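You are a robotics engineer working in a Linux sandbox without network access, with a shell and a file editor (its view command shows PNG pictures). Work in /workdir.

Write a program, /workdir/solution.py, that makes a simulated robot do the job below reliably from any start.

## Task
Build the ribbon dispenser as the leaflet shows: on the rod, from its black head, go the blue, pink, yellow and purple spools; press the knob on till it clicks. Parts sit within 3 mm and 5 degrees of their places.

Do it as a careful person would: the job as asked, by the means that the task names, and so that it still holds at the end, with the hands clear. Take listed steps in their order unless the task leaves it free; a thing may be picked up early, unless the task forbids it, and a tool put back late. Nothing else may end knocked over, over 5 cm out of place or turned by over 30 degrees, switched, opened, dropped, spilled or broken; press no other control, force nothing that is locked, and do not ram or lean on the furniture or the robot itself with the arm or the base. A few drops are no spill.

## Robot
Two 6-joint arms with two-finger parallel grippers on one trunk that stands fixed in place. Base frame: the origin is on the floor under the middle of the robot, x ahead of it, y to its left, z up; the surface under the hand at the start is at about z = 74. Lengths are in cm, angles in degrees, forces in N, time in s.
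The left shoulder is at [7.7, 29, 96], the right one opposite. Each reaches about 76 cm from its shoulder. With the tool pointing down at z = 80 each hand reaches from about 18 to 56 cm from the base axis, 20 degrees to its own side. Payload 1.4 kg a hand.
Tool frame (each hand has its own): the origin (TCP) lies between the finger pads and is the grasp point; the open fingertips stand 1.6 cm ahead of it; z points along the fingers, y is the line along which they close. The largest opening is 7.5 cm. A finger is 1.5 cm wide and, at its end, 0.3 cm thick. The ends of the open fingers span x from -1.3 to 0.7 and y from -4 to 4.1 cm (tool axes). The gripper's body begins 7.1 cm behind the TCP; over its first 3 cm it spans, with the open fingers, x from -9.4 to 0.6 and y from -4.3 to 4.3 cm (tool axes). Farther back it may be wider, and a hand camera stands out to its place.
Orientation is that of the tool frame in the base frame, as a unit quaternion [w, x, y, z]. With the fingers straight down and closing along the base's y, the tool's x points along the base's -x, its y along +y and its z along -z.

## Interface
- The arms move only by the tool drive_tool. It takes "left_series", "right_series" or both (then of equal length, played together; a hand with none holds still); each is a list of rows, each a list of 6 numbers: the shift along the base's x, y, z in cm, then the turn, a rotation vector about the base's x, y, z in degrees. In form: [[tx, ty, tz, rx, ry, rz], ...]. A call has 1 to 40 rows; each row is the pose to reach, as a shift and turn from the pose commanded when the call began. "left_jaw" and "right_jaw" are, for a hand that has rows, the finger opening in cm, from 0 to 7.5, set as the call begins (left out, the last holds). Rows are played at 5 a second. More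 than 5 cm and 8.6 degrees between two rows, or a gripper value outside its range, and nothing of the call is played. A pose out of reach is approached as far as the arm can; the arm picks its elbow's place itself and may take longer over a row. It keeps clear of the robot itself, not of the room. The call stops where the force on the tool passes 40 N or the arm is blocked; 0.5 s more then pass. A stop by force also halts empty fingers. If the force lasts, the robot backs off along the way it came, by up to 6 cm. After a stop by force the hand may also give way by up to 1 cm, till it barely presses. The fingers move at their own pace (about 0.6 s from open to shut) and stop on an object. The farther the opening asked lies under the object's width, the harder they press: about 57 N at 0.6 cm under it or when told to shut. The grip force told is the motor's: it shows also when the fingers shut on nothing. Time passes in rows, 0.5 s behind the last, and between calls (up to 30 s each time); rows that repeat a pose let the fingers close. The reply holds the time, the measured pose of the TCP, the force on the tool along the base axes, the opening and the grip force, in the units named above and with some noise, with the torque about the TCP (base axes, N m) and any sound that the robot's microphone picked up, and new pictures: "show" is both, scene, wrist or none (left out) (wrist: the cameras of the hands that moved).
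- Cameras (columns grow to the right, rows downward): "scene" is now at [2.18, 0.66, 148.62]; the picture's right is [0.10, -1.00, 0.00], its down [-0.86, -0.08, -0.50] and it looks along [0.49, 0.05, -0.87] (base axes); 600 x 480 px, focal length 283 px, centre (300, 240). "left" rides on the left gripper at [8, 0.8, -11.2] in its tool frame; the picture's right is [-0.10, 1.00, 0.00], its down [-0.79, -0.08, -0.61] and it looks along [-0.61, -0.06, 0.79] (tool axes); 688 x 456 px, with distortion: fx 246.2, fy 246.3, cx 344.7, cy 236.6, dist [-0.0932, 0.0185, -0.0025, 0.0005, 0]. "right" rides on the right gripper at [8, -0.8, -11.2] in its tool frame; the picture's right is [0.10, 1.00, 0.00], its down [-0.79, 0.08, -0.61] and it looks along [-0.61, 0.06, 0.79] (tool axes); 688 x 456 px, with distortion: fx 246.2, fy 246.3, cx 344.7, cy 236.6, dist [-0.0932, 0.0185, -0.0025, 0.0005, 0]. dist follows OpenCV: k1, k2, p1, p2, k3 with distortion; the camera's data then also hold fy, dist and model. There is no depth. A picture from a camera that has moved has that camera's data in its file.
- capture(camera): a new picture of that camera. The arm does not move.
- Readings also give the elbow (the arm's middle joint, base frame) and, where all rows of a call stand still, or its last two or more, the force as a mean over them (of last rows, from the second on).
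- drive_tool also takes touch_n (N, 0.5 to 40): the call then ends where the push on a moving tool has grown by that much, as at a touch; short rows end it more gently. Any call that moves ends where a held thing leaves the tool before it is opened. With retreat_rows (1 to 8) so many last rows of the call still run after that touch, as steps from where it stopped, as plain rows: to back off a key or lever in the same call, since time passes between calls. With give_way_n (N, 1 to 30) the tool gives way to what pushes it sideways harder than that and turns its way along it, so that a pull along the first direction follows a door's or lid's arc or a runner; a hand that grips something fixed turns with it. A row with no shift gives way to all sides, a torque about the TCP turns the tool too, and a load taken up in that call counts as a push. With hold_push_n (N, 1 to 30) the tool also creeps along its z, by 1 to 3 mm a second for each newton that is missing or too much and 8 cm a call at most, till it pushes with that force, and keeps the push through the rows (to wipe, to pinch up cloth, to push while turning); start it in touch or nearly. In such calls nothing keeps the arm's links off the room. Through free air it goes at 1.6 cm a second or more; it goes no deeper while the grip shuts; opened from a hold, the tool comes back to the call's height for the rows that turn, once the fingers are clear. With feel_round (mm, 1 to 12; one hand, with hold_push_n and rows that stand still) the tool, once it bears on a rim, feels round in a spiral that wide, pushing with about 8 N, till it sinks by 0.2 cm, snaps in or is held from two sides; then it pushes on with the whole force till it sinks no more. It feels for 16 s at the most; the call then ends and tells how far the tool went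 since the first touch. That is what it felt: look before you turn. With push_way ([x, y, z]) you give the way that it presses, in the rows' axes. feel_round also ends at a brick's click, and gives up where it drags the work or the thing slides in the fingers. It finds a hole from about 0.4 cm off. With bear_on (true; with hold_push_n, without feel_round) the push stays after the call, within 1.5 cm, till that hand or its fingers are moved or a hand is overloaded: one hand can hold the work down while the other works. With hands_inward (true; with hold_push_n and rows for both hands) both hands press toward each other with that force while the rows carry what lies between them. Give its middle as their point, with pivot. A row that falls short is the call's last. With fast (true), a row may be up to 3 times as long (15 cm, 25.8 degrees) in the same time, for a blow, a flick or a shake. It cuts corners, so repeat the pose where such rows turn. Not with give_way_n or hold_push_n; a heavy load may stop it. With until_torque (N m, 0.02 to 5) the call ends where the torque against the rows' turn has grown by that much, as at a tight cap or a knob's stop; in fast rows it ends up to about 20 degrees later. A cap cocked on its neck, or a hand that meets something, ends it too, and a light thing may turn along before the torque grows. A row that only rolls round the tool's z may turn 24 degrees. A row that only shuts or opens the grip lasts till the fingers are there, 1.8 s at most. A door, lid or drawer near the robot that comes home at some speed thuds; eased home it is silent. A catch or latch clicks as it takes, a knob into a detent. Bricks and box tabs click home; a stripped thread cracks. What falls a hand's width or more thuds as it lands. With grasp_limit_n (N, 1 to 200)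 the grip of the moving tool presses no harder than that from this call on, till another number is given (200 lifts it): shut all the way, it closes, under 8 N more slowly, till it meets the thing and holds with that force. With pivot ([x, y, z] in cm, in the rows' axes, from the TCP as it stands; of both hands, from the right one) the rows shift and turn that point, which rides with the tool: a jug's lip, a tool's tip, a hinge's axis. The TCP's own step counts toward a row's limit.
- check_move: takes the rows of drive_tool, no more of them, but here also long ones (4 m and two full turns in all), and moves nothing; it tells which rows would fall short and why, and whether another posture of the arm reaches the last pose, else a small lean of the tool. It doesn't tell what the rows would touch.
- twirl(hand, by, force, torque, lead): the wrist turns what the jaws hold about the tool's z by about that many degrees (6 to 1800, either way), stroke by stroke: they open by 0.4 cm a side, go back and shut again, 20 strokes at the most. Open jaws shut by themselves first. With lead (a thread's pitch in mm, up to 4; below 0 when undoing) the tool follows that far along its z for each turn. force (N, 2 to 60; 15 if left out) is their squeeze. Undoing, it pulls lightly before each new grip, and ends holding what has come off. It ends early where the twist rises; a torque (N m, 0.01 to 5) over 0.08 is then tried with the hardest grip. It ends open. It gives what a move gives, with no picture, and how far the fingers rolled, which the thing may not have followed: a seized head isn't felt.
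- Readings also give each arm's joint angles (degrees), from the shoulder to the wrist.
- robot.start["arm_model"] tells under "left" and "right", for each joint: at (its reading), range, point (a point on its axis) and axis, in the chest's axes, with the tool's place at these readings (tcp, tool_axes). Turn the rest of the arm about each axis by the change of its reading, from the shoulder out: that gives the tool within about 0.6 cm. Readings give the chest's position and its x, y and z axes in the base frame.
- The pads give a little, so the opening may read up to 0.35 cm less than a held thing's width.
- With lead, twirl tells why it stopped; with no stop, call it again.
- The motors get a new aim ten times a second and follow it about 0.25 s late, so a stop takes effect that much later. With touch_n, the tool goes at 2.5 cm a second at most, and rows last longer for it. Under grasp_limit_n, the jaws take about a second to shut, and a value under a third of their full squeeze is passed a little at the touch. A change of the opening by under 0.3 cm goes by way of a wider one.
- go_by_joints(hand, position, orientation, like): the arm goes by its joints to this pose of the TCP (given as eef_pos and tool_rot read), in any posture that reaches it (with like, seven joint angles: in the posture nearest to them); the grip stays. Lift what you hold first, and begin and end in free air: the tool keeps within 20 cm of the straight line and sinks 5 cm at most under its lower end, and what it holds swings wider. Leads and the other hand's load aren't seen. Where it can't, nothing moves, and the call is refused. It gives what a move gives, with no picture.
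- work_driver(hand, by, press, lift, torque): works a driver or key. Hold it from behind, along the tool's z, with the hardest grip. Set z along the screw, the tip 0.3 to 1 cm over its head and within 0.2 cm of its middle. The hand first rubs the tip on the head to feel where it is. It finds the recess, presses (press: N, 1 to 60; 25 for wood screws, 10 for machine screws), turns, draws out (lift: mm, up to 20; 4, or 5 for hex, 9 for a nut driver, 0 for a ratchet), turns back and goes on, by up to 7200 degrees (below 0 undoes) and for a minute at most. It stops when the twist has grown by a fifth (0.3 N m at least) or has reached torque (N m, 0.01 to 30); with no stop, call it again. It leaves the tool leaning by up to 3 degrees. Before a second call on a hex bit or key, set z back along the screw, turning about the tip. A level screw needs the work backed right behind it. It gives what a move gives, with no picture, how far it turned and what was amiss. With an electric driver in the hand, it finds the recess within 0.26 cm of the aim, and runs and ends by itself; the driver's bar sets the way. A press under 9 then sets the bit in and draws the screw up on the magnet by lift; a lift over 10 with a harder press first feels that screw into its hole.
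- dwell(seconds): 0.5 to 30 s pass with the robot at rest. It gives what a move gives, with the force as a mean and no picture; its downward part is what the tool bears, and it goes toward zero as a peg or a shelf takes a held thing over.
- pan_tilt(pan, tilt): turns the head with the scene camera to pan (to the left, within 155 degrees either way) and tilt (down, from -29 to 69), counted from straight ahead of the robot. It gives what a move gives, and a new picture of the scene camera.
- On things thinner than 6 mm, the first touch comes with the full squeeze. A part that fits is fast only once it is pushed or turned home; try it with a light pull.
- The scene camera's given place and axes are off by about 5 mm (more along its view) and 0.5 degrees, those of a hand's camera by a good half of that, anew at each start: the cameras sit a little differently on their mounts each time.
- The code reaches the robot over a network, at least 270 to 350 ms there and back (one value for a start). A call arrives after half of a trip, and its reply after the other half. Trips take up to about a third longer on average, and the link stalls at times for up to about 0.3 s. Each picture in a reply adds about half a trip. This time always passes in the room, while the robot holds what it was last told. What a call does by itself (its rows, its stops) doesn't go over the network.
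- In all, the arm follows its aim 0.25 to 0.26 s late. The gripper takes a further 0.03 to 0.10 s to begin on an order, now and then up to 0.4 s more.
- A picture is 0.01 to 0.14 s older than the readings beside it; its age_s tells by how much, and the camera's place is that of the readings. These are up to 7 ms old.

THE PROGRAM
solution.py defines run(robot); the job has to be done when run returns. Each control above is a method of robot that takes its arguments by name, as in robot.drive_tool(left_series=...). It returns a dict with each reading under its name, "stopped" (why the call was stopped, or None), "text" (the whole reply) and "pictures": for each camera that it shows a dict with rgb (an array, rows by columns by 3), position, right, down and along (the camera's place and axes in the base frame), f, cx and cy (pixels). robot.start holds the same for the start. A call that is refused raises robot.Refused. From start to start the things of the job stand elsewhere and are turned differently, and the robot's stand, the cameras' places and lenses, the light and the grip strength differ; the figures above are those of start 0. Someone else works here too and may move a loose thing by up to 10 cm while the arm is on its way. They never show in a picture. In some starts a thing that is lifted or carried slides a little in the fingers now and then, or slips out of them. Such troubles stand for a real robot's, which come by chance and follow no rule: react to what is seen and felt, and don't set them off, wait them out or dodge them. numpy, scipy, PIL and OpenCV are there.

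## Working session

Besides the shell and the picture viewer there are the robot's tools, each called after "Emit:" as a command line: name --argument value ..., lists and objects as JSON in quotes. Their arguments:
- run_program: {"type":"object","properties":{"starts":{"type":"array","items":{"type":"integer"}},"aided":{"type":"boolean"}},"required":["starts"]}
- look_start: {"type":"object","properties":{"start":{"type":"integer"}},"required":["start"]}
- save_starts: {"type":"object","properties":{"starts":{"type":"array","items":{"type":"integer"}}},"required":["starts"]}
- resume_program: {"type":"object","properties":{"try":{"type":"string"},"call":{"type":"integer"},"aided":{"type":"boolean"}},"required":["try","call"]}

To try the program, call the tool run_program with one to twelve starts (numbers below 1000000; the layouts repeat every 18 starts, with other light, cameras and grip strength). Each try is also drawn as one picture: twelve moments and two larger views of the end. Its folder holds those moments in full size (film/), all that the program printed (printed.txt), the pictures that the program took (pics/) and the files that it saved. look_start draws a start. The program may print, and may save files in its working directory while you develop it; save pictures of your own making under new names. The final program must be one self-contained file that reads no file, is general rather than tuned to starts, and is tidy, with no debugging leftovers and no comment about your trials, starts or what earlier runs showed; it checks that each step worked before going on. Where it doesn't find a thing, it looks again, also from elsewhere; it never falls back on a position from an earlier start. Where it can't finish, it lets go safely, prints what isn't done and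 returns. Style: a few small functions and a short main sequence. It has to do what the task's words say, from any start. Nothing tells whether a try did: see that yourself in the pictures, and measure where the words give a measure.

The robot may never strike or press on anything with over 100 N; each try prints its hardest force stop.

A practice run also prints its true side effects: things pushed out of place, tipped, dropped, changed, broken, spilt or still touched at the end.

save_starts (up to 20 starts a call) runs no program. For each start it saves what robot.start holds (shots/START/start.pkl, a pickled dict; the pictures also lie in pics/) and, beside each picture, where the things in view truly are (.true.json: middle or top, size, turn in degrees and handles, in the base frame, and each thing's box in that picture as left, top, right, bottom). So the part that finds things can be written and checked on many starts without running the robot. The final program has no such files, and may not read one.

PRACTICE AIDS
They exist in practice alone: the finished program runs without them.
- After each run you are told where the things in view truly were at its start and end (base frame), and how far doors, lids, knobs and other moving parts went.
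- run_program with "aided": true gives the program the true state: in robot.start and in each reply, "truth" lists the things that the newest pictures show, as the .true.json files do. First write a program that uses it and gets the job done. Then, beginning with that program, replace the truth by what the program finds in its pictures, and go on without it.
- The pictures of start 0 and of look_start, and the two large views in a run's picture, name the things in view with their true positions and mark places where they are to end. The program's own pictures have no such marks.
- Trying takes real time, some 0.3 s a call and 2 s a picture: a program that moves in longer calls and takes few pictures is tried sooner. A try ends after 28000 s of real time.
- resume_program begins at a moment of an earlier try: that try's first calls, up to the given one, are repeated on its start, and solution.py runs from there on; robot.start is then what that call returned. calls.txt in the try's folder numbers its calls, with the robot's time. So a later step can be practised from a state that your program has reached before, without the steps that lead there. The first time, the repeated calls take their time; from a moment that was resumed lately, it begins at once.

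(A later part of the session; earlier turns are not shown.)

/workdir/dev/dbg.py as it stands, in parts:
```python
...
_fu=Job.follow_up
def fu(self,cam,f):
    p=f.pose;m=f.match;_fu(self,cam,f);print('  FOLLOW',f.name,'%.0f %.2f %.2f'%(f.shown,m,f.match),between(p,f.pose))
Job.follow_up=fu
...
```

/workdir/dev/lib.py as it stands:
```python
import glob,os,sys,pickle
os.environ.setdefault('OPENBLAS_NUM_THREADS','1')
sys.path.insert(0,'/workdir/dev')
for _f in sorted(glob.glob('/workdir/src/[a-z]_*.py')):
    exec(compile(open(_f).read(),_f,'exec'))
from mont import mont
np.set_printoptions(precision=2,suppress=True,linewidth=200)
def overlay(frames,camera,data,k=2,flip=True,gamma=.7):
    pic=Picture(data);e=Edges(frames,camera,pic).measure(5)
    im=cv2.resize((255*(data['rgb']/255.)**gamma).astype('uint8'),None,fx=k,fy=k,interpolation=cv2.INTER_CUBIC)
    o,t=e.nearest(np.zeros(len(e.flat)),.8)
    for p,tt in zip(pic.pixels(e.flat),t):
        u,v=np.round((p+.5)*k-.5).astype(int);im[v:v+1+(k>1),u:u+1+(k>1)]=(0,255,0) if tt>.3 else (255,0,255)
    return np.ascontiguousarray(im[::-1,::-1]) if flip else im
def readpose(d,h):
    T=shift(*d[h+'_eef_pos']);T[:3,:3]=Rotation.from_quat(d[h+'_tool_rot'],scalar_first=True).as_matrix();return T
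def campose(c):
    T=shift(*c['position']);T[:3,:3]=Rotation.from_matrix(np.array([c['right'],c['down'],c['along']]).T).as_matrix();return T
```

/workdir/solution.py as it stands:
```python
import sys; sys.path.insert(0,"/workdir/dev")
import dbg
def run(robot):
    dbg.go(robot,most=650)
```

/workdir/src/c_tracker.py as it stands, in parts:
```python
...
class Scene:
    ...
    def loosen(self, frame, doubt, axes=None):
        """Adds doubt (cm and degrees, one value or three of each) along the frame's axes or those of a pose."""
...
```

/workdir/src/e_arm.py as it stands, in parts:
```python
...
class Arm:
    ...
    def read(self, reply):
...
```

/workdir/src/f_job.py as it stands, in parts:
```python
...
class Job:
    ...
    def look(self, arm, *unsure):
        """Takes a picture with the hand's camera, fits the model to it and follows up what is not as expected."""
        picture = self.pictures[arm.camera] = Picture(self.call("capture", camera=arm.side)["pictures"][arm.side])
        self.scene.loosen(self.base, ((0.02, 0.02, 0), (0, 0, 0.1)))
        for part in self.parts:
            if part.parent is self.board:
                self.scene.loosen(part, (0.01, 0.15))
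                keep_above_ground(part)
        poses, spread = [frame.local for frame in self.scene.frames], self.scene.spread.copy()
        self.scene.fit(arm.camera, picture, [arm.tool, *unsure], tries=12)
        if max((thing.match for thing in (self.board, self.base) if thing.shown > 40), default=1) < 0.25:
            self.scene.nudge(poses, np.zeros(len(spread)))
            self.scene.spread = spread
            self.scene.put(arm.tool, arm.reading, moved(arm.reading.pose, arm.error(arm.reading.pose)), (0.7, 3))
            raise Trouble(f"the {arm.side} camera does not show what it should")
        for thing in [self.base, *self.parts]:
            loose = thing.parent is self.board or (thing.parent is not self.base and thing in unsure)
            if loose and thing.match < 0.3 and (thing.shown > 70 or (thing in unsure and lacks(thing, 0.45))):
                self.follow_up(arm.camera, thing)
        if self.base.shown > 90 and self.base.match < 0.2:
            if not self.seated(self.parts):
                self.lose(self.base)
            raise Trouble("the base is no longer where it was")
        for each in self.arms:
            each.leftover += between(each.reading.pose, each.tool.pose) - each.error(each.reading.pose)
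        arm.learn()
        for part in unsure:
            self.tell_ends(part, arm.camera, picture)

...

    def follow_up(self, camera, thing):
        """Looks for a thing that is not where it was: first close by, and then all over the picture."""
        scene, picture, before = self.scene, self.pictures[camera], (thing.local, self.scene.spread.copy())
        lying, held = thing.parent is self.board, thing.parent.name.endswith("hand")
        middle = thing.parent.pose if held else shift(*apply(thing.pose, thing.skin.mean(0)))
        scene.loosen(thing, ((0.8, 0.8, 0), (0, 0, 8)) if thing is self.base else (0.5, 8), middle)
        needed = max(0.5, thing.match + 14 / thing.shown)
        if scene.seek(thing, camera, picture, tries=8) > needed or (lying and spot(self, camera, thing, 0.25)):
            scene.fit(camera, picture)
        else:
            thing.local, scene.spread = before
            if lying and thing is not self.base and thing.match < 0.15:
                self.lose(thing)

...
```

View /workdir/v.png

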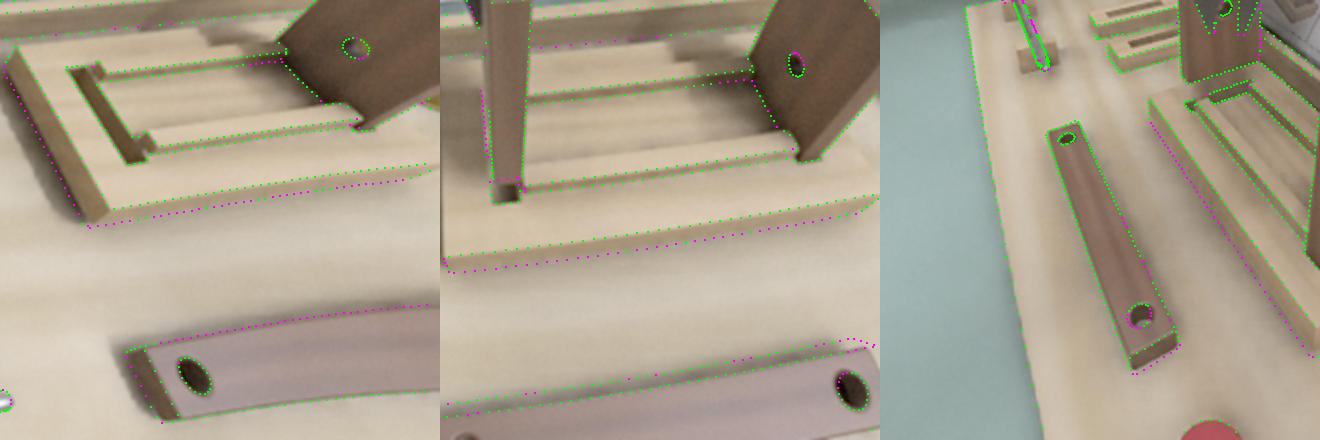

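```bash
cd /workdir; python3 - <<'E'
p='src/f_job.py';t=open(p).read()
t=t.replace("""                self.follow_up(arm.camera, thing)
""","""                self.follow_up(arm.camera, thing, may_tilt=thing in unsure and thing is not self.base)
""")
t=t.replace("def follow_up(self, camera, thing):","def follow_up(self, camera, thing, may_tilt):")
t=t.replace("scene.loosen(thing, ((0.8, 0.8, 0), (0, 0, 8)) if thing is self.base else (0.5, 8), middle)","scene.loosen(thing, (0.5, 8) if may_tilt else ((0.8, 0.8, 0), (0, 0, 8)), middle)")
open(p,'w').write(t)
p='dev/dbg.py';t=open(p).read()
t=t.replace("def fu(self,cam,f):\n    p=f.pose;m=f.match;_fu(self,cam,f);","def fu(self,cam,f,**k):\n    p=f.pose;m=f.match;_fu(self,cam,f,**k);")
open(p,'w').write(t)
E
grep -n "follow_up" src/* dev/dbg.py; for r in runs/042_* runs/046_*; do echo $r $(stat -c %y $r/s0002.pkl | cut -c12-19) $(stat -c %y $r/log.txt | cut -c12-19); done; cat src/c_tracker.py | sed -n 120,247p
```

```text
src/f_job.py:147:                self.follow_up(arm.camera, thing, may_tilt=thing in unsure and thing is not self.base)
src/f_job.py:197:    def follow_up(self, camera, thing, may_tilt):
dev/dbg.py:128:_fu=Job.follow_up
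dev/dbg.py:131:Job.follow_up=fu
runs/042_start18 12:53:05
runs/042_start19 12:53:05
runs/042_start23 12:19:27 12:54:46
runs/042_start25 12:19:24 13:03:57
runs/042_start31 12:54:14
runs/042_start40 12:52:44
runs/046_start1001 14:35:20 15:03:25
runs/046_start1005 14:35:22 15:06:44
        line = self.flat[:, None] + self.across[:, None] * offsets[:, None] / self.focal
        along = (self.across[:, ::-1] * (1, -1))[:, None] / self.focal
        colours = np.mean([picture.sample(line + along * off) for off in (-1.3, 0, 1.3)], 0)
        rise, level = colours[:, 2:] - colours[:, :-2], colours[:, 2:-2] + 12
        size = norm(rise, axis=2)
        self.lit = np.clip(colours[:, reach:reach + 5].max((1, 2)) / 30 - 1.3, 0, 1)
        before, here, after = size[:, :-2], size[:, 1:-1], size[:, 2:]
        change = (rise[:, 1:-1] / level) @ TINT
        agree = np.where(norm(expected, axis=1)[:, None] > 0.12, (unit(change) * unit(expected)[:, None]).sum(2), 0.5)
        strength = norm(change, axis=2) / (0.04 + 0.08 * norm(expected, axis=1))[:, None]
        quality = (here >= before) * (here > after) * np.clip(agree * 1.5, 0, 1) * (1 - np.exp(-strength ** 2))
        quality *= 1 - np.exp(-(here / 7) ** 2)
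        exact = offsets[2:-2] + 0.5 * (after - before) / np.maximum(2 * here - before - after, 1e-6)
        best = np.argsort(-quality, axis=1)[:, :2 + reach // 5]
        self.offsets, self.quality = np.take_along_axis(exact, best, 1), np.take_along_axis(quality, best, 1)
        return self

    def slopes(self, frame):
        """How many pixels each edge moves for a shift or turn of the frame in its own axes."""
        sign = np.array([f.rides_on(frame) - self.camera.rides_on(frame) for f in self.frames])[self.owner]
        pull = np.c_[self.across, -(self.across * self.flat).sum(1)] @ self.axes.T
        pull *= (sign * self.focal / self.depth)[:, None]
        pose = frame.pose
        return np.c_[pull @ pose[:3, :3], np.radians(np.cross(self.points - pose[:3, 3], pull) @ pose[:3, :3])]

    def nearest(self, moves, width):
        """The offset that each edge takes as its own once it has moved, and the trust in it."""
        trust = self.quality * np.exp(-0.5 * np.minimum(((self.offsets - moves[:, None]) / width) ** 2, 50))
        rows, best = np.arange(len(moves)), trust.argmax(1)
        return np.clip(self.offsets[rows, best], -99, 99), trust[rows, best]

    def search(self, slopes, root, random, count):
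        """The step of one frame that lays most edges on the picture's; root is that of the step's covariance."""
        slopes = slopes @ root
        rows = random.permutation(np.flatnonzero(slopes.any(1)))[:300]
        if len(rows) < 8:
            return np.zeros(6)
        slopes, offsets = slopes[rows], self.offsets[rows].astype(np.float32)
        quality = (self.quality[rows] * self.weight[rows, None]).astype(np.float32)
        tries = random.normal(size=(count, 6)) * np.linspace(0, 1.5, count)[:, None]
        for width in np.geomspace(max(1.0, 0.4 * norm(slopes, axis=1).mean()), 0.9, 7):
            miss = offsets - (tries @ slopes.T).astype(np.float32)[..., None]
            trust = quality * np.exp(-0.5 * np.minimum((miss / np.float32(width)) ** 2, 50))
            score = trust.max(2).sum(1) - 0.5 * (tries ** 2).sum(1)
            trust /= (0.3 + trust.sum(2, keepdims=True)) * width ** 2 * 4
            stiffness = (slopes.T * trust.sum(2)[:, None]) @ slopes + np.eye(6)
            tries += np.linalg.solve(stiffness, ((trust * miss).sum(2) @ slopes - tries)[..., None])[..., 0]
        return root @ tries[score.argmax()]


class Scene:
    """All frames with the joint uncertainty of their poses: a Kalman filter fed by edges in pictures."""

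    def __init__(self):
        self.frames, self.spread, self.random = [], np.zeros((0, 0)), np.random.default_rng(0)

    def add(self, name, parent, local, shape=(), doubt=(0, 0)):
        frame = Frame(name, parent, local, shape, len(self.frames))
        self.frames.append(frame)
        self.spread = np.pad(self.spread, (0, 6))
        self.loosen(frame, doubt)
        return frame

    def loosen(self, frame, doubt, axes=None):
        """Adds doubt (cm and degrees, one value or three of each) along the frame's axes or those of a pose."""
        root = np.diag(np.r_[np.ones(3) * doubt[0], np.ones(3) * doubt[1]])
        if axes is not None:
            own = inv(frame.pose) @ axes
            lever = np.radians(np.cross(own[:3, 3], own[:3, :3].T).T)
            root = np.block([[own[:3, :3], lever], [np.zeros((3, 3)), own[:3, :3]]]) @ root
        self.spread[np.ix_(frame.index, frame.index)] += root @ root.T

    def put(self, frame, parent, pose, doubt, axes=None):
        """Forgets what was known of the frame's pose and begins anew."""
        frame.parent, frame.local = parent, inv(parent.pose) @ pose
        self.spread[frame.index] = self.spread[:, frame.index] = 0
        self.loosen(frame, doubt, axes)

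    def root(self, frame):
        return np.linalg.cholesky(self.spread[np.ix_(frame.index, frame.index)] + 1e-10 * np.eye(6))

    def nudge(self, origins, steps):
        for frame, origin in zip(self.frames, origins):
            frame.local = origin @ step(steps[frame.index])

    def seek(self, frame, camera, picture, tries=1):
        """Shifts the frame alone onto the picture, and tells what share of the edges that it moves is there."""
        origin, root, found = frame.local, self.root(frame), []
        for attempt in range(tries):
            frame.local = origin @ step(root @ self.random.normal(size=6) * np.sqrt(attempt) * 0.5)
            for share in np.array([1, 0.35, 0.12]) * (1 + 0.1 * attempt):
                edges = Edges(self.frames, camera, picture, frame)
                slopes = edges.slopes(frame)
                reach = int(min(4 + 2.5 * share * norm(slopes @ root, axis=1).max(initial=0), 70))
                change = edges.measure(reach).search(slopes, root * share, self.random, 10 + reach)
                frame.local = frame.local @ step(change)
                if reach < 16:
                    break
            trust = edges.nearest(slopes @ change, 1.0)[1]
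            found.append((edges.weight @ trust / (edges.weight.sum() + 1), frame.local))
            if found[-1][0] > 0.45 or (attempt == 0 and edges.weight.sum() < 15):
                break
        best = max(found, key=lambda f: f[0])
        match, frame.local = best if best[0] > found[0][0] + 0.1 else found[0]
        return match

    def fit(self, camera, picture, unsure=(), tries=1):
        """Lays the model on the picture: first each unsure frame by a wide search, then all together."""
        origins, steps = [f.local for f in self.frames], np.zeros(len(self.spread))
        for frame in unsure:
            origin = frame.local
            self.seek(frame, camera, picture, tries)
            steps[frame.index] = change = between(np.eye(4), inv(origin) @ frame.local)
            self.spread[np.ix_(frame.index, frame.index)] += 0.2 * np.outer(change, change)
        for widths in ((2.5, 2.0, 1.5, 1.2, 1.0), (1.2, 1.0, 0.8, 0.7, 0.7)):
            edges, start = Edges(self.frames, camera, picture).measure(5), steps
            slopes = np.hstack([edges.slopes(frame) for frame in self.frames])
            for width in widths:
                offsets, trust = edges.nearest(slopes @ (steps - start), width)
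                weighted = slopes.T * trust * edges.weight / (1.5 * width) ** 2
                spread = np.linalg.solve(np.eye(len(steps)) + self.spread @ (weighted @ slopes), self.spread)
                steps = spread @ (weighted @ (offsets + slopes @ start))
            self.nudge(origins, steps)
        self.spread = (spread + spread.T) / 2
        for number, frame in enumerate(self.frames):
            weight = edges.weight * (edges.owner == number)
            frame.shown = weight @ np.maximum(edges.lit, trust)
            frame.match = weight @ trust / (frame.shown + 1e-9)stat: cannot statx 'runs/042_start18/s0002.pkl': No such file or directory
stat: cannot statx 'runs/042_start19/s0002.pkl': No such file or directory
stat: cannot statx 'runs/042_start31/s0002.pkl': No such file or directory
stat: cannot statx 'runs/042_start40/s0002.pkl': No such file or directory
```

Emit:
run_program --starts '[2000,2001,2004,2006,2007,2008,2011,2012,2015,2016,2017,2019]'

```text
start 2000: the program ran to its end; ended at 1256 s after 394 calls; force stops 0; side effects: none; picture: runs/047_start2000/film.png
truly, at the start (base frame, cm): dispenser upright middle [50.0, 6.5, 80.0], turned -90.0 degrees; dispenser upright middle [50.0, 12.5, 80.0], turned -90.0 degrees; blue ribbon spool middle [51.0, -35.0, 75.9], turned -90.0 degrees; pink ribbon spool middle [42.5, -26.0, 75.9], turned -90.0 degrees; yellow ribbon spool middle [51.0, -26.0, 75.9], turned -90.0 degrees; purple ribbon spool middle [42.5, -35.0, 75.9], turned -90.0 degrees; steel spool rod middle [40.7, 13.2, 76.6], turned 0.0 degrees; dispenser handle middle [40.5, -8.0, 75.2], turned -90.0 degrees; red rod knob middle [40.5, -20.0, 75.5], turned -90.0 degrees; dispenser base middle [50.0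, -10.0, 76.1], turned -90.0 degrees; ribbon project board middle [46.5, -10.0, 75.5], turned -90.0 degrees; red napkin middle [41.4, -59.5, 75.7], its own corners [[48.0, -49.7, 74.5], [43.7, -56.4, 74.0], [33.8, -69.0, 74.1], [45.9, -58.3, 77.8]], 28% lying open
truly, at the end (base frame, cm): dispenser upright middle [50.0, -16.1, 80.6], turned -90.0 degrees; dispenser upright middle [50.0, -3.9, 80.6], turned -90.0 degrees; blue ribbon spool middle [50.0, -5.8, 79.7], turned 0.0 degrees; pink ribbon spool middle [50.0, -8.6, 79.7], turned 0.0 degrees; yellow ribbon spool middle [50.0, -11.5, 79.7], turned 0.0 degrees; purple ribbon spool middle [50.0, -14.2, 79.7], turned 0.0 degrees; steel spool rod middle [50.1, -9.6, 79.6], turned 0.0 degrees; dispenser handle middle [50.0, -10.0, 85.0], turned -90.0 degrees; red rod knob middle [50.1, -17.5, 79.6], turned 180.0 degrees; red napkin middle [41.4, -59.5, 75.7], its own corners [[48.0, -49.7, 74.5], [43.7, -56.4, 74.0], [33.8, -69.0, 74.1], [45.9, -58.3, 77.8]], 28% lying open; folded cream t-shirt middle [62.3, -59.3, 77.1], turned -89.0 degrees; folded cream t-shirt middle [61.7, -58.7, 75.0], turned -91.0 degrees

start 2001: the program ran to its end; ended at 1172 s after 355 calls; force stops 0; side effects: none; picture: runs/047_start2001/film.png
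truly, at the start (base frame, cm): dispenser upright middle [50.0, 16.5, 80.0], turned -90.0 degrees; dispenser upright middle [50.0, 22.5, 80.0], turned -90.0 degrees; blue ribbon spool middle [51.0, -25.0, 75.9], turned -90.0 degrees; pink ribbon spool middle [42.5, -16.0, 75.9], turned -90.0 degrees; yellow ribbon spool middle [51.0, -16.0, 75.9], turned -90.0 degrees; purple ribbon spool middle [42.5, -25.0, 75.9], turned -90.0 degrees; steel spool rod middle [40.7, 23.1, 76.6], turned 0.0 degrees; dispenser handle middle [40.5, 2.0, 75.2], turned -90.0 degrees; red rod knob middle [31.1, 5.0, 74.9], turned 178.0 degrees; red napkin middle [41.4, -49.5, 75.7], its own corners [[47.9, -39.8, 74.5], [43.7, -46.4, 74.0], [33.7, -59.0, 74.1], [45.9, -48.3, 77.8]], 28% lying open; ribbon project board middle [46.5, 0.0, 75.5], turned -90.0 degrees; dispenser base middle [50.0, 0.0, 76.1], turned -90.0 degrees; folded cream t-shirt middle [62.3, -49.3, 77.1], turned -89.0 degrees; folded cream t-shirt middle [61.6, -48.8, 75.0], turned -91.0 degrees
truly, at the end (base frame, cm): dispenser upright middle [50.0, -6.1, 80.6], turned -90.0 degrees; dispenser upright middle [50.0, 6.1, 80.6], turned -90.0 degrees; blue ribbon spool middle [50.0, 4.1, 79.7], turned 0.0 degrees; pink ribbon spool middle [50.0, 1.5, 79.7], turned 0.0 degrees; yellow ribbon spool middle [50.0, -1.4, 79.7], turned 0.0 degrees; purple ribbon spool middle [50.0, -4.1, 79.7], turned 0.0 degrees; steel spool rod middle [50.0, 0.4, 79.6], turned -1.0 degrees; dispenser handle middle [50.0, 0.0, 85.0], turned -90.0 degrees; red rod knob middle [49.9, -7.5, 79.6], turned 179.0 degrees; red napkin middle [41.4, -49.5, 75.7], its own corners [[47.9, -39.8, 74.5], [43.7, -46.4, 74.0], [33.7, -59.0, 74.1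], [45.9, -48.3, 77.8]], 28% lying open; folded cream t-shirt middle [62.3, -49.3, 77.1], turned -89.0 degrees; folded cream t-shirt middle [61.6, -48.8, 75.0], turned -91.0 degrees

start 2004: the program ran to its end; ended at 1350 s after 385 calls; force stops 0; side effects: none; picture: runs/047_start2004/film.png
truly, at the start (base frame, cm): dispenser upright middle [40.0, 21.5, 80.0], turned -90.0 degrees; dispenser upright middle [40.0, 27.5, 80.0], turned -90.0 degrees; blue ribbon spool middle [41.0, -20.0, 75.9], turned -90.0 degrees; pink ribbon spool middle [32.5, -11.0, 75.9], turned -90.0 degrees; yellow ribbon spool middle [41.0, -11.0, 75.9], turned -90.0 degrees; purple ribbon spool middle [32.5, -20.0, 75.9], turned -90.0 degrees; steel spool rod middle [30.7, 28.1, 76.6], turned 0.0 degrees; dispenser handle middle [30.5, 7.0, 75.2], turned -90.0 degrees; red rod knob middle [30.5, -5.0, 75.5], turned -90.0 degrees; dispenser base middle [40.0, 5.0, 76.1], turned -90.0 degrees; ribbon project board middle [36.5, 5.0, 75.5], turned -90.0 degrees; dispenser leaflet middle [59.9, 4.7, 87.3], turned -93.0 degrees; red napkin middle [31.4, -44.5, 75.7], its own corners [[37.9, -34.8, 74.5], [33.7, -41.4, 74.0], [23.7, -54.0, 74.1], [35.9, -43.3, 77.8]], 28% lying open; folded cream t-shirt middle [52.3, -44.3, 77.1], turned -89.0 degrees; folded cream t-shirt middle [51.6, -43.8, 75.0], turned -91.0 degrees
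truly, at the end (base frame, cm): dispenser upright middle [40.0, -1.1, 80.6], turned -90.0 degrees; dispenser upright middle [40.0, 11.1, 80.6], turned -90.0 degrees; blue ribbon spool middle [40.0, 9.2, 79.7], turned 0.0 degrees; pink ribbon spool middle [40.0, 6.5, 79.7], turned 0.0 degrees; yellow ribbon spool middle [40.0, 3.5, 79.7], turned 0.0 degrees; purple ribbon spool middle [40.0, 0.9, 79.7], turned 0.0 degrees; steel spool rod middle [40.0, 5.4, 79.6], turned 0.0 degrees; dispenser handle middle [40.0, 5.0, 85.0], turned -90.0 degrees; red rod knob middle [40.0, -2.5, 79.6], turned 0.0 degrees; red napkin middle [31.4, -44.5, 75.7], its own corners [[37.9, -34.8, 74.5], [33.7, -41.4, 74.0], [23.7, -54.0, 74.1], [35.9, -43.3, 77.8]], 28% lying open; folded cream t-shirt middle [52.3, -44.3, 77.1], turned -89.0 degrees; folded cream t-shirt middle [51.6, -43.8, 75.0], turned -91.0 degrees; ribbon project board middle [36.5, 5.0, 75.5], turned -90.0 degrees; dispenser base middle [40.0, 5.0, 76.1], turned -90.0 degrees

start 2006: the program ran to its end; ended at 1113 s after 332 calls; force stops 0; side effects: none; picture: runs/047_start2006/film.png
truly, at the start (base frame, cm): dispenser upright middle [45.0, 11.5, 80.0], turned -90.0 degrees; dispenser upright middle [45.0, 17.5, 80.0], turned -90.0 degrees; blue ribbon spool middle [46.0, -30.0, 75.9], turned -90.0 degrees; pink ribbon spool middle [37.5, -21.0, 75.9], turned -90.0 degrees; yellow ribbon spool middle [46.0, -21.0, 75.9], turned -90.0 degrees; purple ribbon spool middle [37.5, -30.0, 75.9], turned -90.0 degrees; steel spool rod middle [35.7, 18.1, 76.6], turned 0.0 degrees; dispenser handle middle [35.5, -3.0, 75.2], turned -90.0 degrees; red rod knob middle [35.5, -15.0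, 75.5], turned -90.0 degrees; dispenser base middle [45.0, -5.0, 76.1], turned -90.0 degrees; ribbon project board middle [41.5, -5.0, 75.5], turned -90.0 degrees; red napkin middle [36.4, -54.5, 75.7], its own corners [[42.9, -44.8, 74.5], [38.7, -51.4, 74.0], [28.7, -64.0, 74.1], [40.9, -53.3, 77.8]], 28% lying open; dispenser leaflet middle [69.9, -10.5, 87.3], turned -87.0 degrees; folded cream t-shirt middle [57.3, -54.3, 77.1], turned -89.0 degrees
truly, at the end (base frame, cm): dispenser upright middle [44.9, -11.1, 80.6], turned -90.0 degrees; dispenser upright middle [45.0, 1.1, 80.6], turned -91.0 degrees; blue ribbon spool middle [45.0, -0.9, 79.7], turned -1.0 degrees; pink ribbon spool middle [45.0, -3.7, 79.7], turned -1.0 degrees; yellow ribbon spool middle [45.0, -6.4, 79.7], turned -1.0 degrees; purple ribbon spool middle [44.9, -9.2, 79.7], turned -1.0 degrees; steel spool rod middle [45.0, -4.6, 79.6], turned 0.0 degrees; dispenser handle middle [45.1, -5.1, 85.0], turned -90.0 degrees; red rod knob middle [44.9, -12.6, 79.6], turned 0.0 degrees; red napkin middle [36.4, -54.5, 75.7], its own corners [[42.9, -44.8, 74.5], [38.7, -51.4, 74.0], [28.7, -64.0, 74.1], [40.9, -53.3, 77.8]], 28% lying open; folded cream t-shirt middle [57.3, -54.3, 77.1], turned -89.0 degrees; folded cream t-shirt middle [56.6, -53.8, 75.0], turned -91.0 degrees

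start 2007: the program ran to its end; ended at 1758 s after 508 calls; force stops 0; side effects: none; picture: runs/047_start2007/film.png
truly, at the start (base frame, cm): dispenser upright middle [50.0, 21.5, 80.0], turned -90.0 degrees; dispenser upright middle [50.0, 27.5, 80.0], turned -90.0 degrees; blue ribbon spool middle [51.0, -20.0, 75.9], turned -90.0 degrees; pink ribbon spool middle [42.5, -11.0, 75.9], turned -90.0 degrees; yellow ribbon spool middle [51.0, -11.0, 75.9], turned -90.0 degrees; purple ribbon spool middle [42.5, -20.0, 75.9], turned -90.0 degrees; steel spool rod middle [40.7, 28.1, 76.6], turned 0.0 degrees; dispenser handle middle [40.5, 7.0, 75.2], turned -90.0 degrees; red rod knob middle [40.5, -5.0, 75.5], turned -90.0 degrees; red napkin middle [41.4, -44.5, 75.7], its own corners [[47.9, -34.8, 74.5], [43.7, -41.4, 74.0], [33.7, -54.0, 74.1], [45.9, -43.3, 77.8]], 28% lying open; folded cream t-shirt middle [62.3, -44.3, 77.1], turned -89.0 degrees; folded cream t-shirt middle [61.6, -43.8, 75.0], turned -91.0 degrees
truly, at the end (base frame, cm): dispenser upright middle [50.0, -1.1, 80.6], turned -90.0 degrees; dispenser upright middle [50.0, 11.1, 80.6], turned -90.0 degrees; blue ribbon spool middle [50.0, 9.1, 79.7], turned 0.0 degrees; pink ribbon spool middle [50.0, 6.3, 79.7], turned 0.0 degrees; yellow ribbon spool middle [50.0, 3.6, 79.7], turned 0.0 degrees; purple ribbon spool middle [50.0, 1.0, 79.7], turned 0.0 degrees; steel spool rod middle [50.1, 5.3, 79.6], turned 0.0 degrees; dispenser handle middle [50.1, 5.1, 85.0], turned -90.0 degrees; red rod knob middle [50.0, -2.7, 79.6], turned 180.0 degrees; red napkin middle [41.4, -44.5, 75.7], its own corners [[47.9, -34.8, 74.5], [43.7, -41.4, 74.0], [33.7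, -54.0, 74.1], [45.9, -43.3, 77.8]], 28% lying open; folded cream t-shirt middle [62.3, -44.3, 77.1], turned -89.0 degrees; folded cream t-shirt middle [61.6, -43.8, 75.0], turned -91.0 degrees

start 2008: the program ran to its end; ended at 1293 s after 372 calls; force stops 0; side effects: none; picture: runs/047_start2008/film.png
truly, at the start (base frame, cm): dispenser upright middle [40.0, 26.5, 80.0], turned -90.0 degrees; dispenser upright middle [40.0, 32.5, 80.0], turned -90.0 degrees; blue ribbon spool middle [41.0, -15.0, 75.9], turned -90.0 degrees; pink ribbon spool middle [32.5, -6.0, 75.9], turned -90.0 degrees; yellow ribbon spool middle [41.0, -6.0, 75.9], turned -90.0 degrees; purple ribbon spool middle [32.5, -15.0, 75.9], turned -90.0 degrees; steel spool rod middle [30.7, 33.1, 76.6], turned 0.0 degrees; dispenser handle middle [30.5, 12.0, 75.2], turned -90.0 degrees; red rod knob middle [30.5, 0.0, 75.5], turned -90.0 degrees; ribbon project board middle [36.5, 10.0, 75.5], turned -90.0 degrees; dispenser base middle [40.0, 10.0, 76.1], turned -90.0 degrees; dispenser leaflet middle [63.8, 21.5, 87.3], turned -85.0 degrees; red napkin middle [31.4, -39.5, 75.7], its own corners [[38.0, -29.8, 74.5], [33.7, -36.4, 74.0], [23.7, -49.0, 74.1], [35.9, -38.3, 77.8]], 28% lying open
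truly, at the end (base frame, cm): dispenser upright middle [40.0, 3.9, 80.6], turned -90.0 degrees; dispenser upright middle [40.0, 16.1, 80.6], turned -90.0 degrees; blue ribbon spool middle [40.0, 14.2, 79.7], turned 0.0 degrees; pink ribbon spool middle [40.0, 11.5, 79.7], turned 0.0 degrees; yellow ribbon spool middle [40.0, 8.7, 79.7], turned 0.0 degrees; purple ribbon spool middle [40.0, 5.8, 79.7], turned 0.0 degrees; steel spool rod middle [40.0, 10.4, 79.6], turned 1.0 degrees; dispenser handle middle [40.0, 10.1, 85.0], turned -90.0 degrees; red rod knob middle [40.1, 2.5, 79.6], turned -179.0 degrees; red napkin middle [31.4, -39.5, 75.7], its own corners [[38.0, -29.8, 74.5], [33.7, -36.4, 74.0], [23.7, -49.0, 74.1], [35.9, -38.3, 77.8]], 28% lying open; folded cream t-shirt middle [52.3, -39.3, 77.1], turned -89.0 degrees; folded cream t-shirt middle [51.7, -38.8, 75.0], turned -91.0 degrees; ribbon project board middle [36.5, 10.0, 75.5], turned -90.0 degrees; dispenser base middle [40.0, 10.0, 76.1], turned -90.0 degrees

start 2011: the program ran to its end; ended at 1238 s after 360 calls; force stops 0; side effects: none; picture: runs/047_start2011/film.png
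truly, at the start (base frame, cm): dispenser upright middle [40.0, 26.5, 80.0], turned -90.0 degrees; dispenser upright middle [40.0, 32.5, 80.0], turned -90.0 degrees; blue ribbon spool middle [41.0, -15.0, 75.9], turned -90.0 degrees; pink ribbon spool middle [32.5, -6.0, 75.9], turned -90.0 degrees; yellow ribbon spool middle [41.0, -6.0, 75.9], turned -90.0 degrees; purple ribbon spool middle [32.5, -15.0, 75.9], turned -90.0 degrees; steel spool rod middle [30.7, 33.1, 76.6], turned 0.0 degrees; dispenser handle middle [21.3, 22.6, 74.6], turned 86.0 degrees; red rod knob middle [30.5, 0.0, 75.5], turned -90.0 degrees; dispenser base middle [40.0, 10.0, 76.1], turned -90.0 degrees; ribbon project board middle [36.5, 10.0, 75.5], turned -90.0 degrees; dispenser leaflet middle [62.2, 1.8, 87.3], turned -93.0 degrees; red napkin middle [31.4, -39.5, 75.7], its own corners [[38.0, -29.8, 74.5], [33.7, -36.4, 74.0], [23.7, -49.0, 74.1], [35.9, -38.3, 77.8]], 28% lying open
truly, at the end (base frame, cm): dispenser upright middle [40.0, 3.9, 80.6], turned -90.0 degrees; dispenser upright middle [40.0, 16.1, 80.6], turned -90.0 degrees; blue ribbon spool middle [40.0, 14.1, 79.7], turned 0.0 degrees; pink ribbon spool middle [40.0, 11.4, 79.7], turned 0.0 degrees; yellow ribbon spool middle [40.0, 8.6, 79.7], turned 0.0 degrees; purple ribbon spool middle [40.0, 5.8, 79.7], turned 0.0 degrees; steel spool rod middle [40.0, 10.4, 79.6], turned -1.0 degrees; dispenser handle middle [40.0, 10.1, 85.0], turned -90.0 degrees; red rod knob middle [39.9, 2.5, 79.6], turned 179.0 degrees; red napkin middle [31.4, -39.5, 75.7], its own corners [[38.0, -29.8, 74.5], [33.7, -36.4, 74.0], [23.7, -49.0, 74.1], [35.9, -38.3, 77.8]], 28% lying open; folded cream t-shirt middle [52.3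, -39.3, 77.1], turned -89.0 degrees; folded cream t-shirt middle [51.7, -38.8, 75.0], turned -91.0 degrees; ribbon project board middle [36.5, 10.0, 75.5], turned -90.0 degrees; dispenser base middle [40.0, 10.0, 76.1], turned -90.0 degrees

start 2012: the program ran to its end; ended at 1447 s after 427 calls; force stops 0; side effects: none; picture: runs/047_start2012/film.png
truly, at the start (base frame, cm): dispenser upright middle [55.0, 21.5, 80.0], turned -90.0 degrees; dispenser upright middle [55.0, 27.5, 80.0], turned -90.0 degrees; blue ribbon spool middle [56.0, -20.0, 75.9], turned -90.0 degrees; pink ribbon spool middle [47.5, -11.0, 75.9], turned -90.0 degrees; yellow ribbon spool middle [56.0, -11.0, 75.9], turned -90.0 degrees; purple ribbon spool middle [47.5, -20.0, 75.9], turned -90.0 degrees; steel spool rod middle [45.7, 28.1, 76.6], turned 0.0 degrees; dispenser handle middle [45.5, 7.0, 75.2], turned -90.0 degrees; red rod knob middle [45.5, -5.0, 75.5], turned -90.0 degrees; red napkin middle [46.4, -44.5, 75.7], its own corners [[52.9, -34.8, 74.5], [48.7, -41.4, 74.0], [38.7, -54.0, 74.1], [50.9, -43.3, 77.8]], 28% lying open
truly, at the end (base frame, cm): dispenser upright middle [55.0, -1.1, 80.6], turned -90.0 degrees; dispenser upright middle [55.0, 11.0, 80.6], turned -90.0 degrees; blue ribbon spool middle [55.0, 9.2, 79.7], turned 0.0 degrees; pink ribbon spool middle [55.0, 6.5, 79.7], turned 0.0 degrees; yellow ribbon spool middle [55.0, 3.6, 79.7], turned 0.0 degrees; purple ribbon spool middle [55.0, 0.9, 79.7], turned 0.0 degrees; steel spool rod middle [55.0, 5.4, 79.6], turned -1.0 degrees; dispenser handle middle [55.1, 4.9, 85.0], turned -90.0 degrees; red rod knob middle [55.0, -2.5, 79.6], turned 180.0 degrees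; red napkin middle [46.4, -44.5, 75.7], its own corners [[52.9, -34.8, 74.5], [48.7, -41.4, 74.0], [38.7, -54.0, 74.1], [50.9, -43.3, 77.8]], 28% lying open

start 2015: the program ran to its end; ended at 1142 s after 329 calls; force stops 0; side effects: none; picture: runs/047_start2015/film.png
truly, at the start (base frame, cm): dispenser upright middle [45.0, 26.5, 80.0], turned -90.0 degrees; dispenser upright middle [45.0, 32.5, 80.0], turned -90.0 degrees; blue ribbon spool middle [46.0, -15.0, 75.9], turned -90.0 degrees; pink ribbon spool middle [37.5, -6.0, 75.9], turned -90.0 degrees; yellow ribbon spool middle [46.0, -6.0, 75.9], turned -90.0 degrees; purple ribbon spool middle [37.5, -15.0, 75.9], turned -90.0 degrees; steel spool rod middle [35.7, 33.2, 76.6], turned 0.0 degrees; dispenser handle middle [35.5, 12.0, 75.2], turned -90.0 degrees; red rod knob middle [35.5, 0.0, 75.5], turned -90.0 degrees; red napkin middle [36.4, -39.5, 75.7], its own corners [[43.0, -29.7, 74.5], [38.7, -36.4, 74.0], [28.8, -49.0, 74.1], [40.9, -38.3, 77.8]], 28% lying open; ribbon project board middle [41.5, 10.0, 75.5], turned -90.0 degrees; dispenser base middle [45.0, 10.0, 76.1], turned -90.0 degrees; folded cream t-shirt middle [57.3, -39.3, 77.1], turned -89.0 degrees; folded cream t-shirt middle [56.7, -38.7, 75.0], turned -91.0 degrees
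truly, at the end (base frame, cm): dispenser upright middle [45.0, 3.9, 80.6], turned -90.0 degrees; dispenser upright middle [45.0, 16.1, 80.6], turned -90.0 degrees; blue ribbon spool middle [45.0, 14.1, 79.7], turned 0.0 degrees; pink ribbon spool middle [45.0, 11.5, 79.7], turned 0.0 degrees; yellow ribbon spool middle [45.0, 8.6, 79.7], turned 0.0 degrees; purple ribbon spool middle [45.0, 5.9, 79.7], turned 0.0 degrees; steel spool rod middle [45.0, 10.4, 79.6], turned 0.0 degrees; dispenser handle middle [45.0, 10.0, 85.0], turned -90.0 degrees; red rod knob middle [45.0, 2.5, 79.6], turned 180.0 degrees; red napkin middle [36.4, -39.5, 75.7], its own corners [[43.0, -29.7, 74.5], [38.7, -36.4, 74.0], [28.8, -49.0, 74.1], [40.9, -38.3, 77.8]], 28% lying open; folded cream t-shirt middle [57.3, -39.3, 77.1], turned -89.0 degrees; folded cream t-shirt middle [56.7, -38.7, 75.0], turned -91.0 degrees; ribbon project board middle [41.5, 10.0, 75.5], turned -90.0 degrees; dispenser base middle [45.0, 10.0, 76.1], turned -90.0 degrees

start 2016: the program ran to its end; ended at 1305 s after 386 calls; force stops 0; side effects: none; picture: runs/047_start2016/film.png
truly, at the start (base frame, cm): dispenser upright middle [45.0, 16.5, 80.0], turned -90.0 degrees; dispenser upright middle [45.0, 22.5, 80.0], turned -90.0 degrees; blue ribbon spool middle [46.0, -25.0, 75.9], turned -90.0 degrees; pink ribbon spool middle [37.5, -16.0, 75.9], turned -90.0 degrees; yellow ribbon spool middle [46.0, -16.0, 75.9], turned -90.0 degrees; purple ribbon spool middle [37.5, -25.0, 75.9], turned -90.0 degrees; steel spool rod middle [35.7, 23.1, 76.6], turned 0.0 degrees; dispenser handle middle [35.5, 2.0, 75.2], turned -90.0 degrees; red rod knob middle [35.5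, -10.0, 75.5], turned -90.0 degrees; dispenser base middle [45.0, 0.0, 76.1], turned -90.0 degrees; ribbon project board middle [41.5, 0.0, 75.5], turned -90.0 degrees; dispenser leaflet middle [65.4, -4.3, 87.3], turned -89.0 degrees; red napkin middle [36.4, -49.5, 75.7], its own corners [[42.9, -39.8, 74.5], [38.7, -46.4, 74.0], [28.7, -59.0, 74.1], [40.9, -48.3, 77.8]], 28% lying open
truly, at the end (base frame, cm): dispenser upright middle [45.0, -6.2, 80.6], turned -90.0 degrees; dispenser upright middle [45.0, 6.1, 80.6], turned -90.0 degrees; blue ribbon spool middle [45.0, 4.1, 79.7], turned 0.0 degrees; pink ribbon spool middle [45.0, 1.3, 79.7], turned 0.0 degrees; yellow ribbon spool middle [45.0, -1.4, 79.7], turned 0.0 degrees; purple ribbon spool middle [45.0, -4.3, 79.7], turned 0.0 degrees; steel spool rod middle [45.1, 0.3, 79.6], turned 0.0 degrees; dispenser handle middle [45.0, -0.1, 85.0], turned -90.0 degrees; red rod knob middle [45.1, -7.6, 79.6], turned 180.0 degrees; red napkin middle [36.4, -49.5, 75.7], its own corners [[42.9, -39.8, 74.5], [38.7, -46.4, 74.0], [28.7, -59.0, 74.1], [40.9, -48.3, 77.8]], 28% lying open; folded cream t-shirt middle [57.3, -49.3, 77.1], turned -89.0 degrees; folded cream t-shirt middle [56.6, -48.8, 75.0], turned -91.0 degrees

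start 2017: the program ran to its end; ended at 1315 s after 405 calls; force stops 0; side effects: none; picture: runs/047_start2017/film.png
truly, at the start (base frame, cm): dispenser upright middle [55.0, 6.5, 80.0], turned -90.0 degrees; dispenser upright middle [55.0, 12.5, 80.0], turned -90.0 degrees; blue ribbon spool middle [56.0, -35.0, 75.9], turned -90.0 degrees; pink ribbon spool middle [47.5, -26.0, 75.9], turned -90.0 degrees; yellow ribbon spool middle [56.0, -26.0, 75.9], turned -90.0 degrees; purple ribbon spool middle [47.5, -35.0, 75.9], turned -90.0 degrees; steel spool rod middle [45.7, 13.1, 76.6], turned 0.0 degrees; dispenser handle middle [45.5, -8.0, 75.2], turned -90.0 degrees; red rod knob middle [45.5, -20.0, 75.5], turned -90.0 degrees; ribbon project board middle [51.5, -10.0, 75.5], turned -90.0 degrees; red napkin middle [46.4, -59.5, 75.7], its own corners [[52.9, -49.8, 74.5], [48.7, -56.4, 74.0], [38.7, -69.0, 74.1], [50.9, -58.3, 77.8]], 28% lying open; dispenser base middle [55.0, -10.0, 76.1], turned -90.0 degrees
truly, at the end (base frame, cm): dispenser upright middle [55.0, -16.1, 80.6], turned -90.0 degrees; dispenser upright middle [55.0, -3.9, 80.6], turned -90.0 degrees; blue ribbon spool middle [55.0, -5.8, 79.7], turned 0.0 degrees; pink ribbon spool middle [55.0, -8.5, 79.7], turned 0.0 degrees; yellow ribbon spool middle [55.0, -11.5, 79.7], turned 0.0 degrees; purple ribbon spool middle [55.0, -14.3, 79.7], turned 0.0 degrees; steel spool rod middle [54.9, -9.6, 79.6], turned 0.0 degrees; dispenser handle middle [55.0, -9.9, 85.0], turned -90.0 degrees; red rod knob middle [55.0, -17.5, 79.6], turned -180.0 degrees; red napkin middle [46.4, -59.5, 75.7], its own corners [[52.9, -49.8, 74.5], [48.7, -56.4, 74.0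], [38.7, -69.0, 74.1], [50.9, -58.3, 77.8]], 28% lying open

start 2019: the program ran to its end; ended at 1260 s after 372 calls; force stops 0; side effects: none; picture: runs/047_start2019/film.png
truly, at the start (base frame, cm): dispenser upright middle [50.0, 16.5, 80.0], turned -90.0 degrees; dispenser upright middle [50.0, 22.5, 80.0], turned -90.0 degrees; blue ribbon spool middle [51.0, -25.0, 75.9], turned -90.0 degrees; pink ribbon spool middle [42.5, -16.0, 75.9], turned -90.0 degrees; yellow ribbon spool middle [51.0, -16.0, 75.9], turned -90.0 degrees; purple ribbon spool middle [42.5, -25.0, 75.9], turned -90.0 degrees; steel spool rod middle [40.7, 23.1, 76.6], turned 0.0 degrees; dispenser handle middle [40.5, 2.0, 75.2], turned -90.0 degrees; red rod knob middle [31.1, 5.0, 74.9], turned 178.0 degrees; dispenser base middle [50.0, 0.0, 76.1], turned -90.0 degrees; ribbon project board middle [46.5, 0.0, 75.5], turned -90.0 degrees; dispenser leaflet middle [74.9, -10.5, 87.3], turned -83.0 degrees
truly, at the end (base frame, cm): dispenser upright middle [50.0, -6.1, 80.6], turned -90.0 degrees; dispenser upright middle [50.0, 6.1, 80.6], turned -90.0 degrees; blue ribbon spool middle [50.0, 4.2, 79.7], turned 0.0 degrees; pink ribbon spool middle [50.0, 1.4, 79.7], turned 0.0 degrees; yellow ribbon spool middle [50.0, -1.5, 79.7], turned 0.0 degrees; purple ribbon spool middle [50.0, -4.1, 79.7], turned 180.0 degrees; steel spool rod middle [50.1, 0.4, 79.6], turned 0.0 degrees; dispenser handle middle [50.1, 0.0, 85.0], turned -90.0 degrees; red rod knob middle [50.0, -7.5, 79.6], turned 0.0 degrees; red napkin middle [41.4, -49.5, 75.7], its own corners [[47.9, -39.8, 74.5], [43.7, -46.4, 74.0], [33.7, -59.0, 74.1], [45.9, -48.3, 77.8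]], 28% lying open; folded cream t-shirt middle [62.3, -49.3, 77.1], turned -89.0 degrees; folded cream t-shirt middle [61.6, -48.8, 75.0], turned -91.0 degrees
```

```bash
cd /workdir; dev/s2 $(ls runs | grep ^047_) | cut -c1-170; dev/build; cp solution.py dev/cand_048.py; awk 'length>120' solution.py; grep -n "DEV\|open(\|truth" solution.py
```

```text
== 047_start2000
222:set_spool: the blue spool has slid in the fingers
514: FOLLOW knob 40 .29 .61 [.25 .06 -.07 -.43 2.32 0]
627:The dispenser is built.
 0:13 1:45 2:107 3:141 4:170 5:198 6:227 7:258 8:310 9:342 10:361 11:385 12:389
618:STEP 12 look_over True call 389 t1242 cpu217 peg-6.07 peg6.05 bl4.08 pi1.38 ye-1.48 pu-4.20 ro6.64 kn-7.38 ha-.05 | 
6 x 617:GAUGE [4.08, 1.38, -1.48, -4.2] 
== 047_start2001
224: FOLLOW yellow spool 78 .01 .77 [-3.2 -5.37 -.03 -.39 -.85 .02]
586:The dispenser is built.
 0:13 1:51 2:82 3:110 4:137 5:164 6:193 7:210 8:257 9:292 10:310 11:347 12:350
577:STEP 12 look_over True call 350 t1157 cpu226 peg-6.08 peg6.11 bl4.10 pi1.56 ye-1.38 pu-4.12 ro6.66 kn-7.45 ha.06 | 
5 x 576:GAUGE [4.1, 1.56, -1.38, -4.12] 
== 047_start2004
296:set_spool: the purple spool slipped out of the fingers
484: FOLLOW base 14 .10 .20 [0 .06 .02 .27 -.11 -.17]
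567: [345] drive_tool ['right hand out of reach, approached as far as the arm can: row 31 (row 31: the arm would meet the other ar
569:set_handle: the right arm was stopped
635:The dispenser is built.
 0:13 1:47 2:78 3:104 4:131 5:159 6:212 7:247 8:300 9:330 10:334 11:376 12:379
626:STEP 12 look_over True call 379 t1332 cpu267 peg-6.03 peg6.14 bl4.14 pi1.56 ye-1.40 pu-4.04 ro6.65 kn-7.36 ha.05 | 
5 x 625:GAUGE [4.14, 1.56, -1.4, -4.04] 
== 047_start2006
104: FOLLOW rod 50 .27 .47 [-.68 .12 0 0 0 3.16]
336: FOLLOW rod 107 .20 .45 [.77 .47 -.02 .16 .01 -3.52]
554:The dispenser is built.
 0:13 1:41 2:80 3:107 4:133 5:161 6:190 7:206 8:256 9:288 10:293 11:323 12:327
545:STEP 12 look_over True call 327 t1098 cpu228 peg-6.13 peg6.18 bl4.06 pi1.32 ye-1.38 pu-4.18 ro6.64 kn-7.44 ha-.05 | 
4 x 544:GAUGE [4.06, 1.32, -1.38, -4.18] 
== 047_start2007
66:set_upright: the upright slipped out of the fingers
81: FOLLOW upright 150 .08 .08 [-47.24 -15.92 -1077.51 -61.24 -80.81 -80.75]
191: FOLLOW handle 76 .24 .72 [-.14 .03 0 .02 0 0]
239:set_spool: the blue spool slipped out of the fingers
369:set_spool: the yellow spool has slid in the fingers
536: FOLLOW base 91 .02 .05 [-.05 .14 -.2 .9 .22 -.09]
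538:set_rod: the base is no longer where it was
766:set_handle: the handle is not where it should be
860:The dispenser is built.
 0:12 1:67 2:99 3:147 4:180 5:213 6:245 7:262 8:348 9:379 10:402 11:480 12:502
851:STEP 12 look_over True call 502 t1740 cpu357 peg-6.07 peg6.09 bl4.00 pi1.30 ye-1.38 pu-3.98 ro6.48 kn-7.54 ha.18 | 
6 x 850:GAUGE [4.0, 1.3, -1.38, -3.98] 
== 047_start2008
300:set_spool: the purple spool slipped out of the fingers
594:The dispenser is built.
 0:13 1:42 2:74 3:101 4:129 5:157 6:206 7:241 8:286 9:317 10:334 11:363 12:366
585:STEP 12 look_over True call 366 t1276 cpu245 peg-6.06 peg6.12 bl4.14 pi1.52 ye-1.30 pu-4.14 ro6.70 kn-7.40 ha.08 | 
6 x 584:GAUGE [4.14, 1.52, -1.3, -4.14] 
== 047_start2011
193: FOLLOW pink spool 152 .03 .71 [.65 -2.86 -.06 .61 .11 11.26]
195:set_spool: the pink spool is no longer where it was
590:The dispenser is built.
 0:13 1:41 2:72 3:98 4:141 5:169 6:201 7:218 8:268 9:303 10:321 11:351 12:354
581:STEP 12 look_over True call 354 t1219 cpu255 peg-6.03 peg6.12 bl4.12 pi1.48 ye-1.38 pu-4.20 ro6.65 kn-7.40 ha.07 | 
5 x 580:GAUGE [4.12, 1.48, -1.38, -4.2] 
== 047_start2012
260: [146] drive_tool ['right hand out of reach, approached as far as the arm can: row 4 (row 4: joint 4 at its end (1 is at the s
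273:set_spool: the right arm was stopped
343:set_spool: the purple spool slipped out of the fingers
526:set_knob: the knob slipped out of the fingers
684:The dispenser is built.
 0:12 1:49 2:80 3:109 4:137 5:181 6:233 7:257 8:308 9:363 10:386 11:418 12:421
675:STEP 12 look_over True call 421 t1430 cpu279 peg-6.06 peg6.07 bl4.14 pi1.50 ye-1.32 pu-4.10 ro6.66 kn-7.43 ha-.06 | 
5 x 674:GAUGE [4.14, 1.5, -1.32, -4.1] 
== 047_start2015
545:The dispenser is built.
 0:13 1:41 2:72 3:98 4:130 5:158 6:193 7:196 8:243 9:274 10:295 11:320 12:323
536:STEP 12 look_over True call 323 t1124 cpu227 peg-6.06 peg6.11 bl4.04 pi1.46 ye-1.36 pu-4.16 ro6.68 kn-7.41 ha.04 | 
4 x 535:GAUGE [4.04, 1.46, -1.36, -4.16] 
== 047_start2016
287:set_spool: the yellow spool slipped out of the fingers
635:The dispenser is built.
 0:13 1:51 2:101 3:127 4:153 5:202 6:231 7:262 8:311 9:343 10:347 11:377 12:381
626:STEP 12 look_over True call 381 t1289 cpu251 peg-6.12 peg6.11 bl4.06 pi1.36 ye-1.40 pu-4.20 ro6.53 kn-7.48 ha-.09 | 
5 x 625:GAUGE [4.06, 1.36, -1.4, -4.2] 
== 047_start2017
73:set_upright: the upright has slid in the fingers
500: FOLLOW knob 35 .01 .85 [2.74 -1.74 .04 .34 .79 -.25]
502:set_knob: the knob is no longer where it was
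661:The dispenser is built.
 0:13 1:67 2:105 3:134 4:162 5:192 6:224 7:241 8:295 9:348 10:367 11:396 12:400
652:STEP 12 look_over True call 400 t1301 cpu247 peg-6.11 peg6.13 bl4.14 pi1.48 ye-1.50 pu-4.24 ro6.72 kn-7.43 ha.09 | 
5 x 651:GAUGE [4.14, 1.48, -1.5, -4.24] 
== 047_start2019
66: FOLLOW handle 109 .29 .57 [-.04 1.78 -.02 -.29 .12 -.72]
304:set_spool: the purple spool slipped out of the fingers
456: FOLLOW base 13 .03 .19 [.03 .06 .02 .31 .11 .56]
609:The dispenser is built.
 0:13 1:41 2:75 3:106 4:134 5:162 6:223 7:226 8:279 9:310 10:331 11:364 12:367
600:STEP 12 look_over True call 367 t1245 cpu242 peg-6.06 peg6.03 bl4.14 pi1.40 ye-1.54 pu-4.14 ro6.63 kn-7.39 ha.03 | 
4 x 599:GAUGE [4.14, 1.4, -1.54, -4.14] 
1990 lines
```

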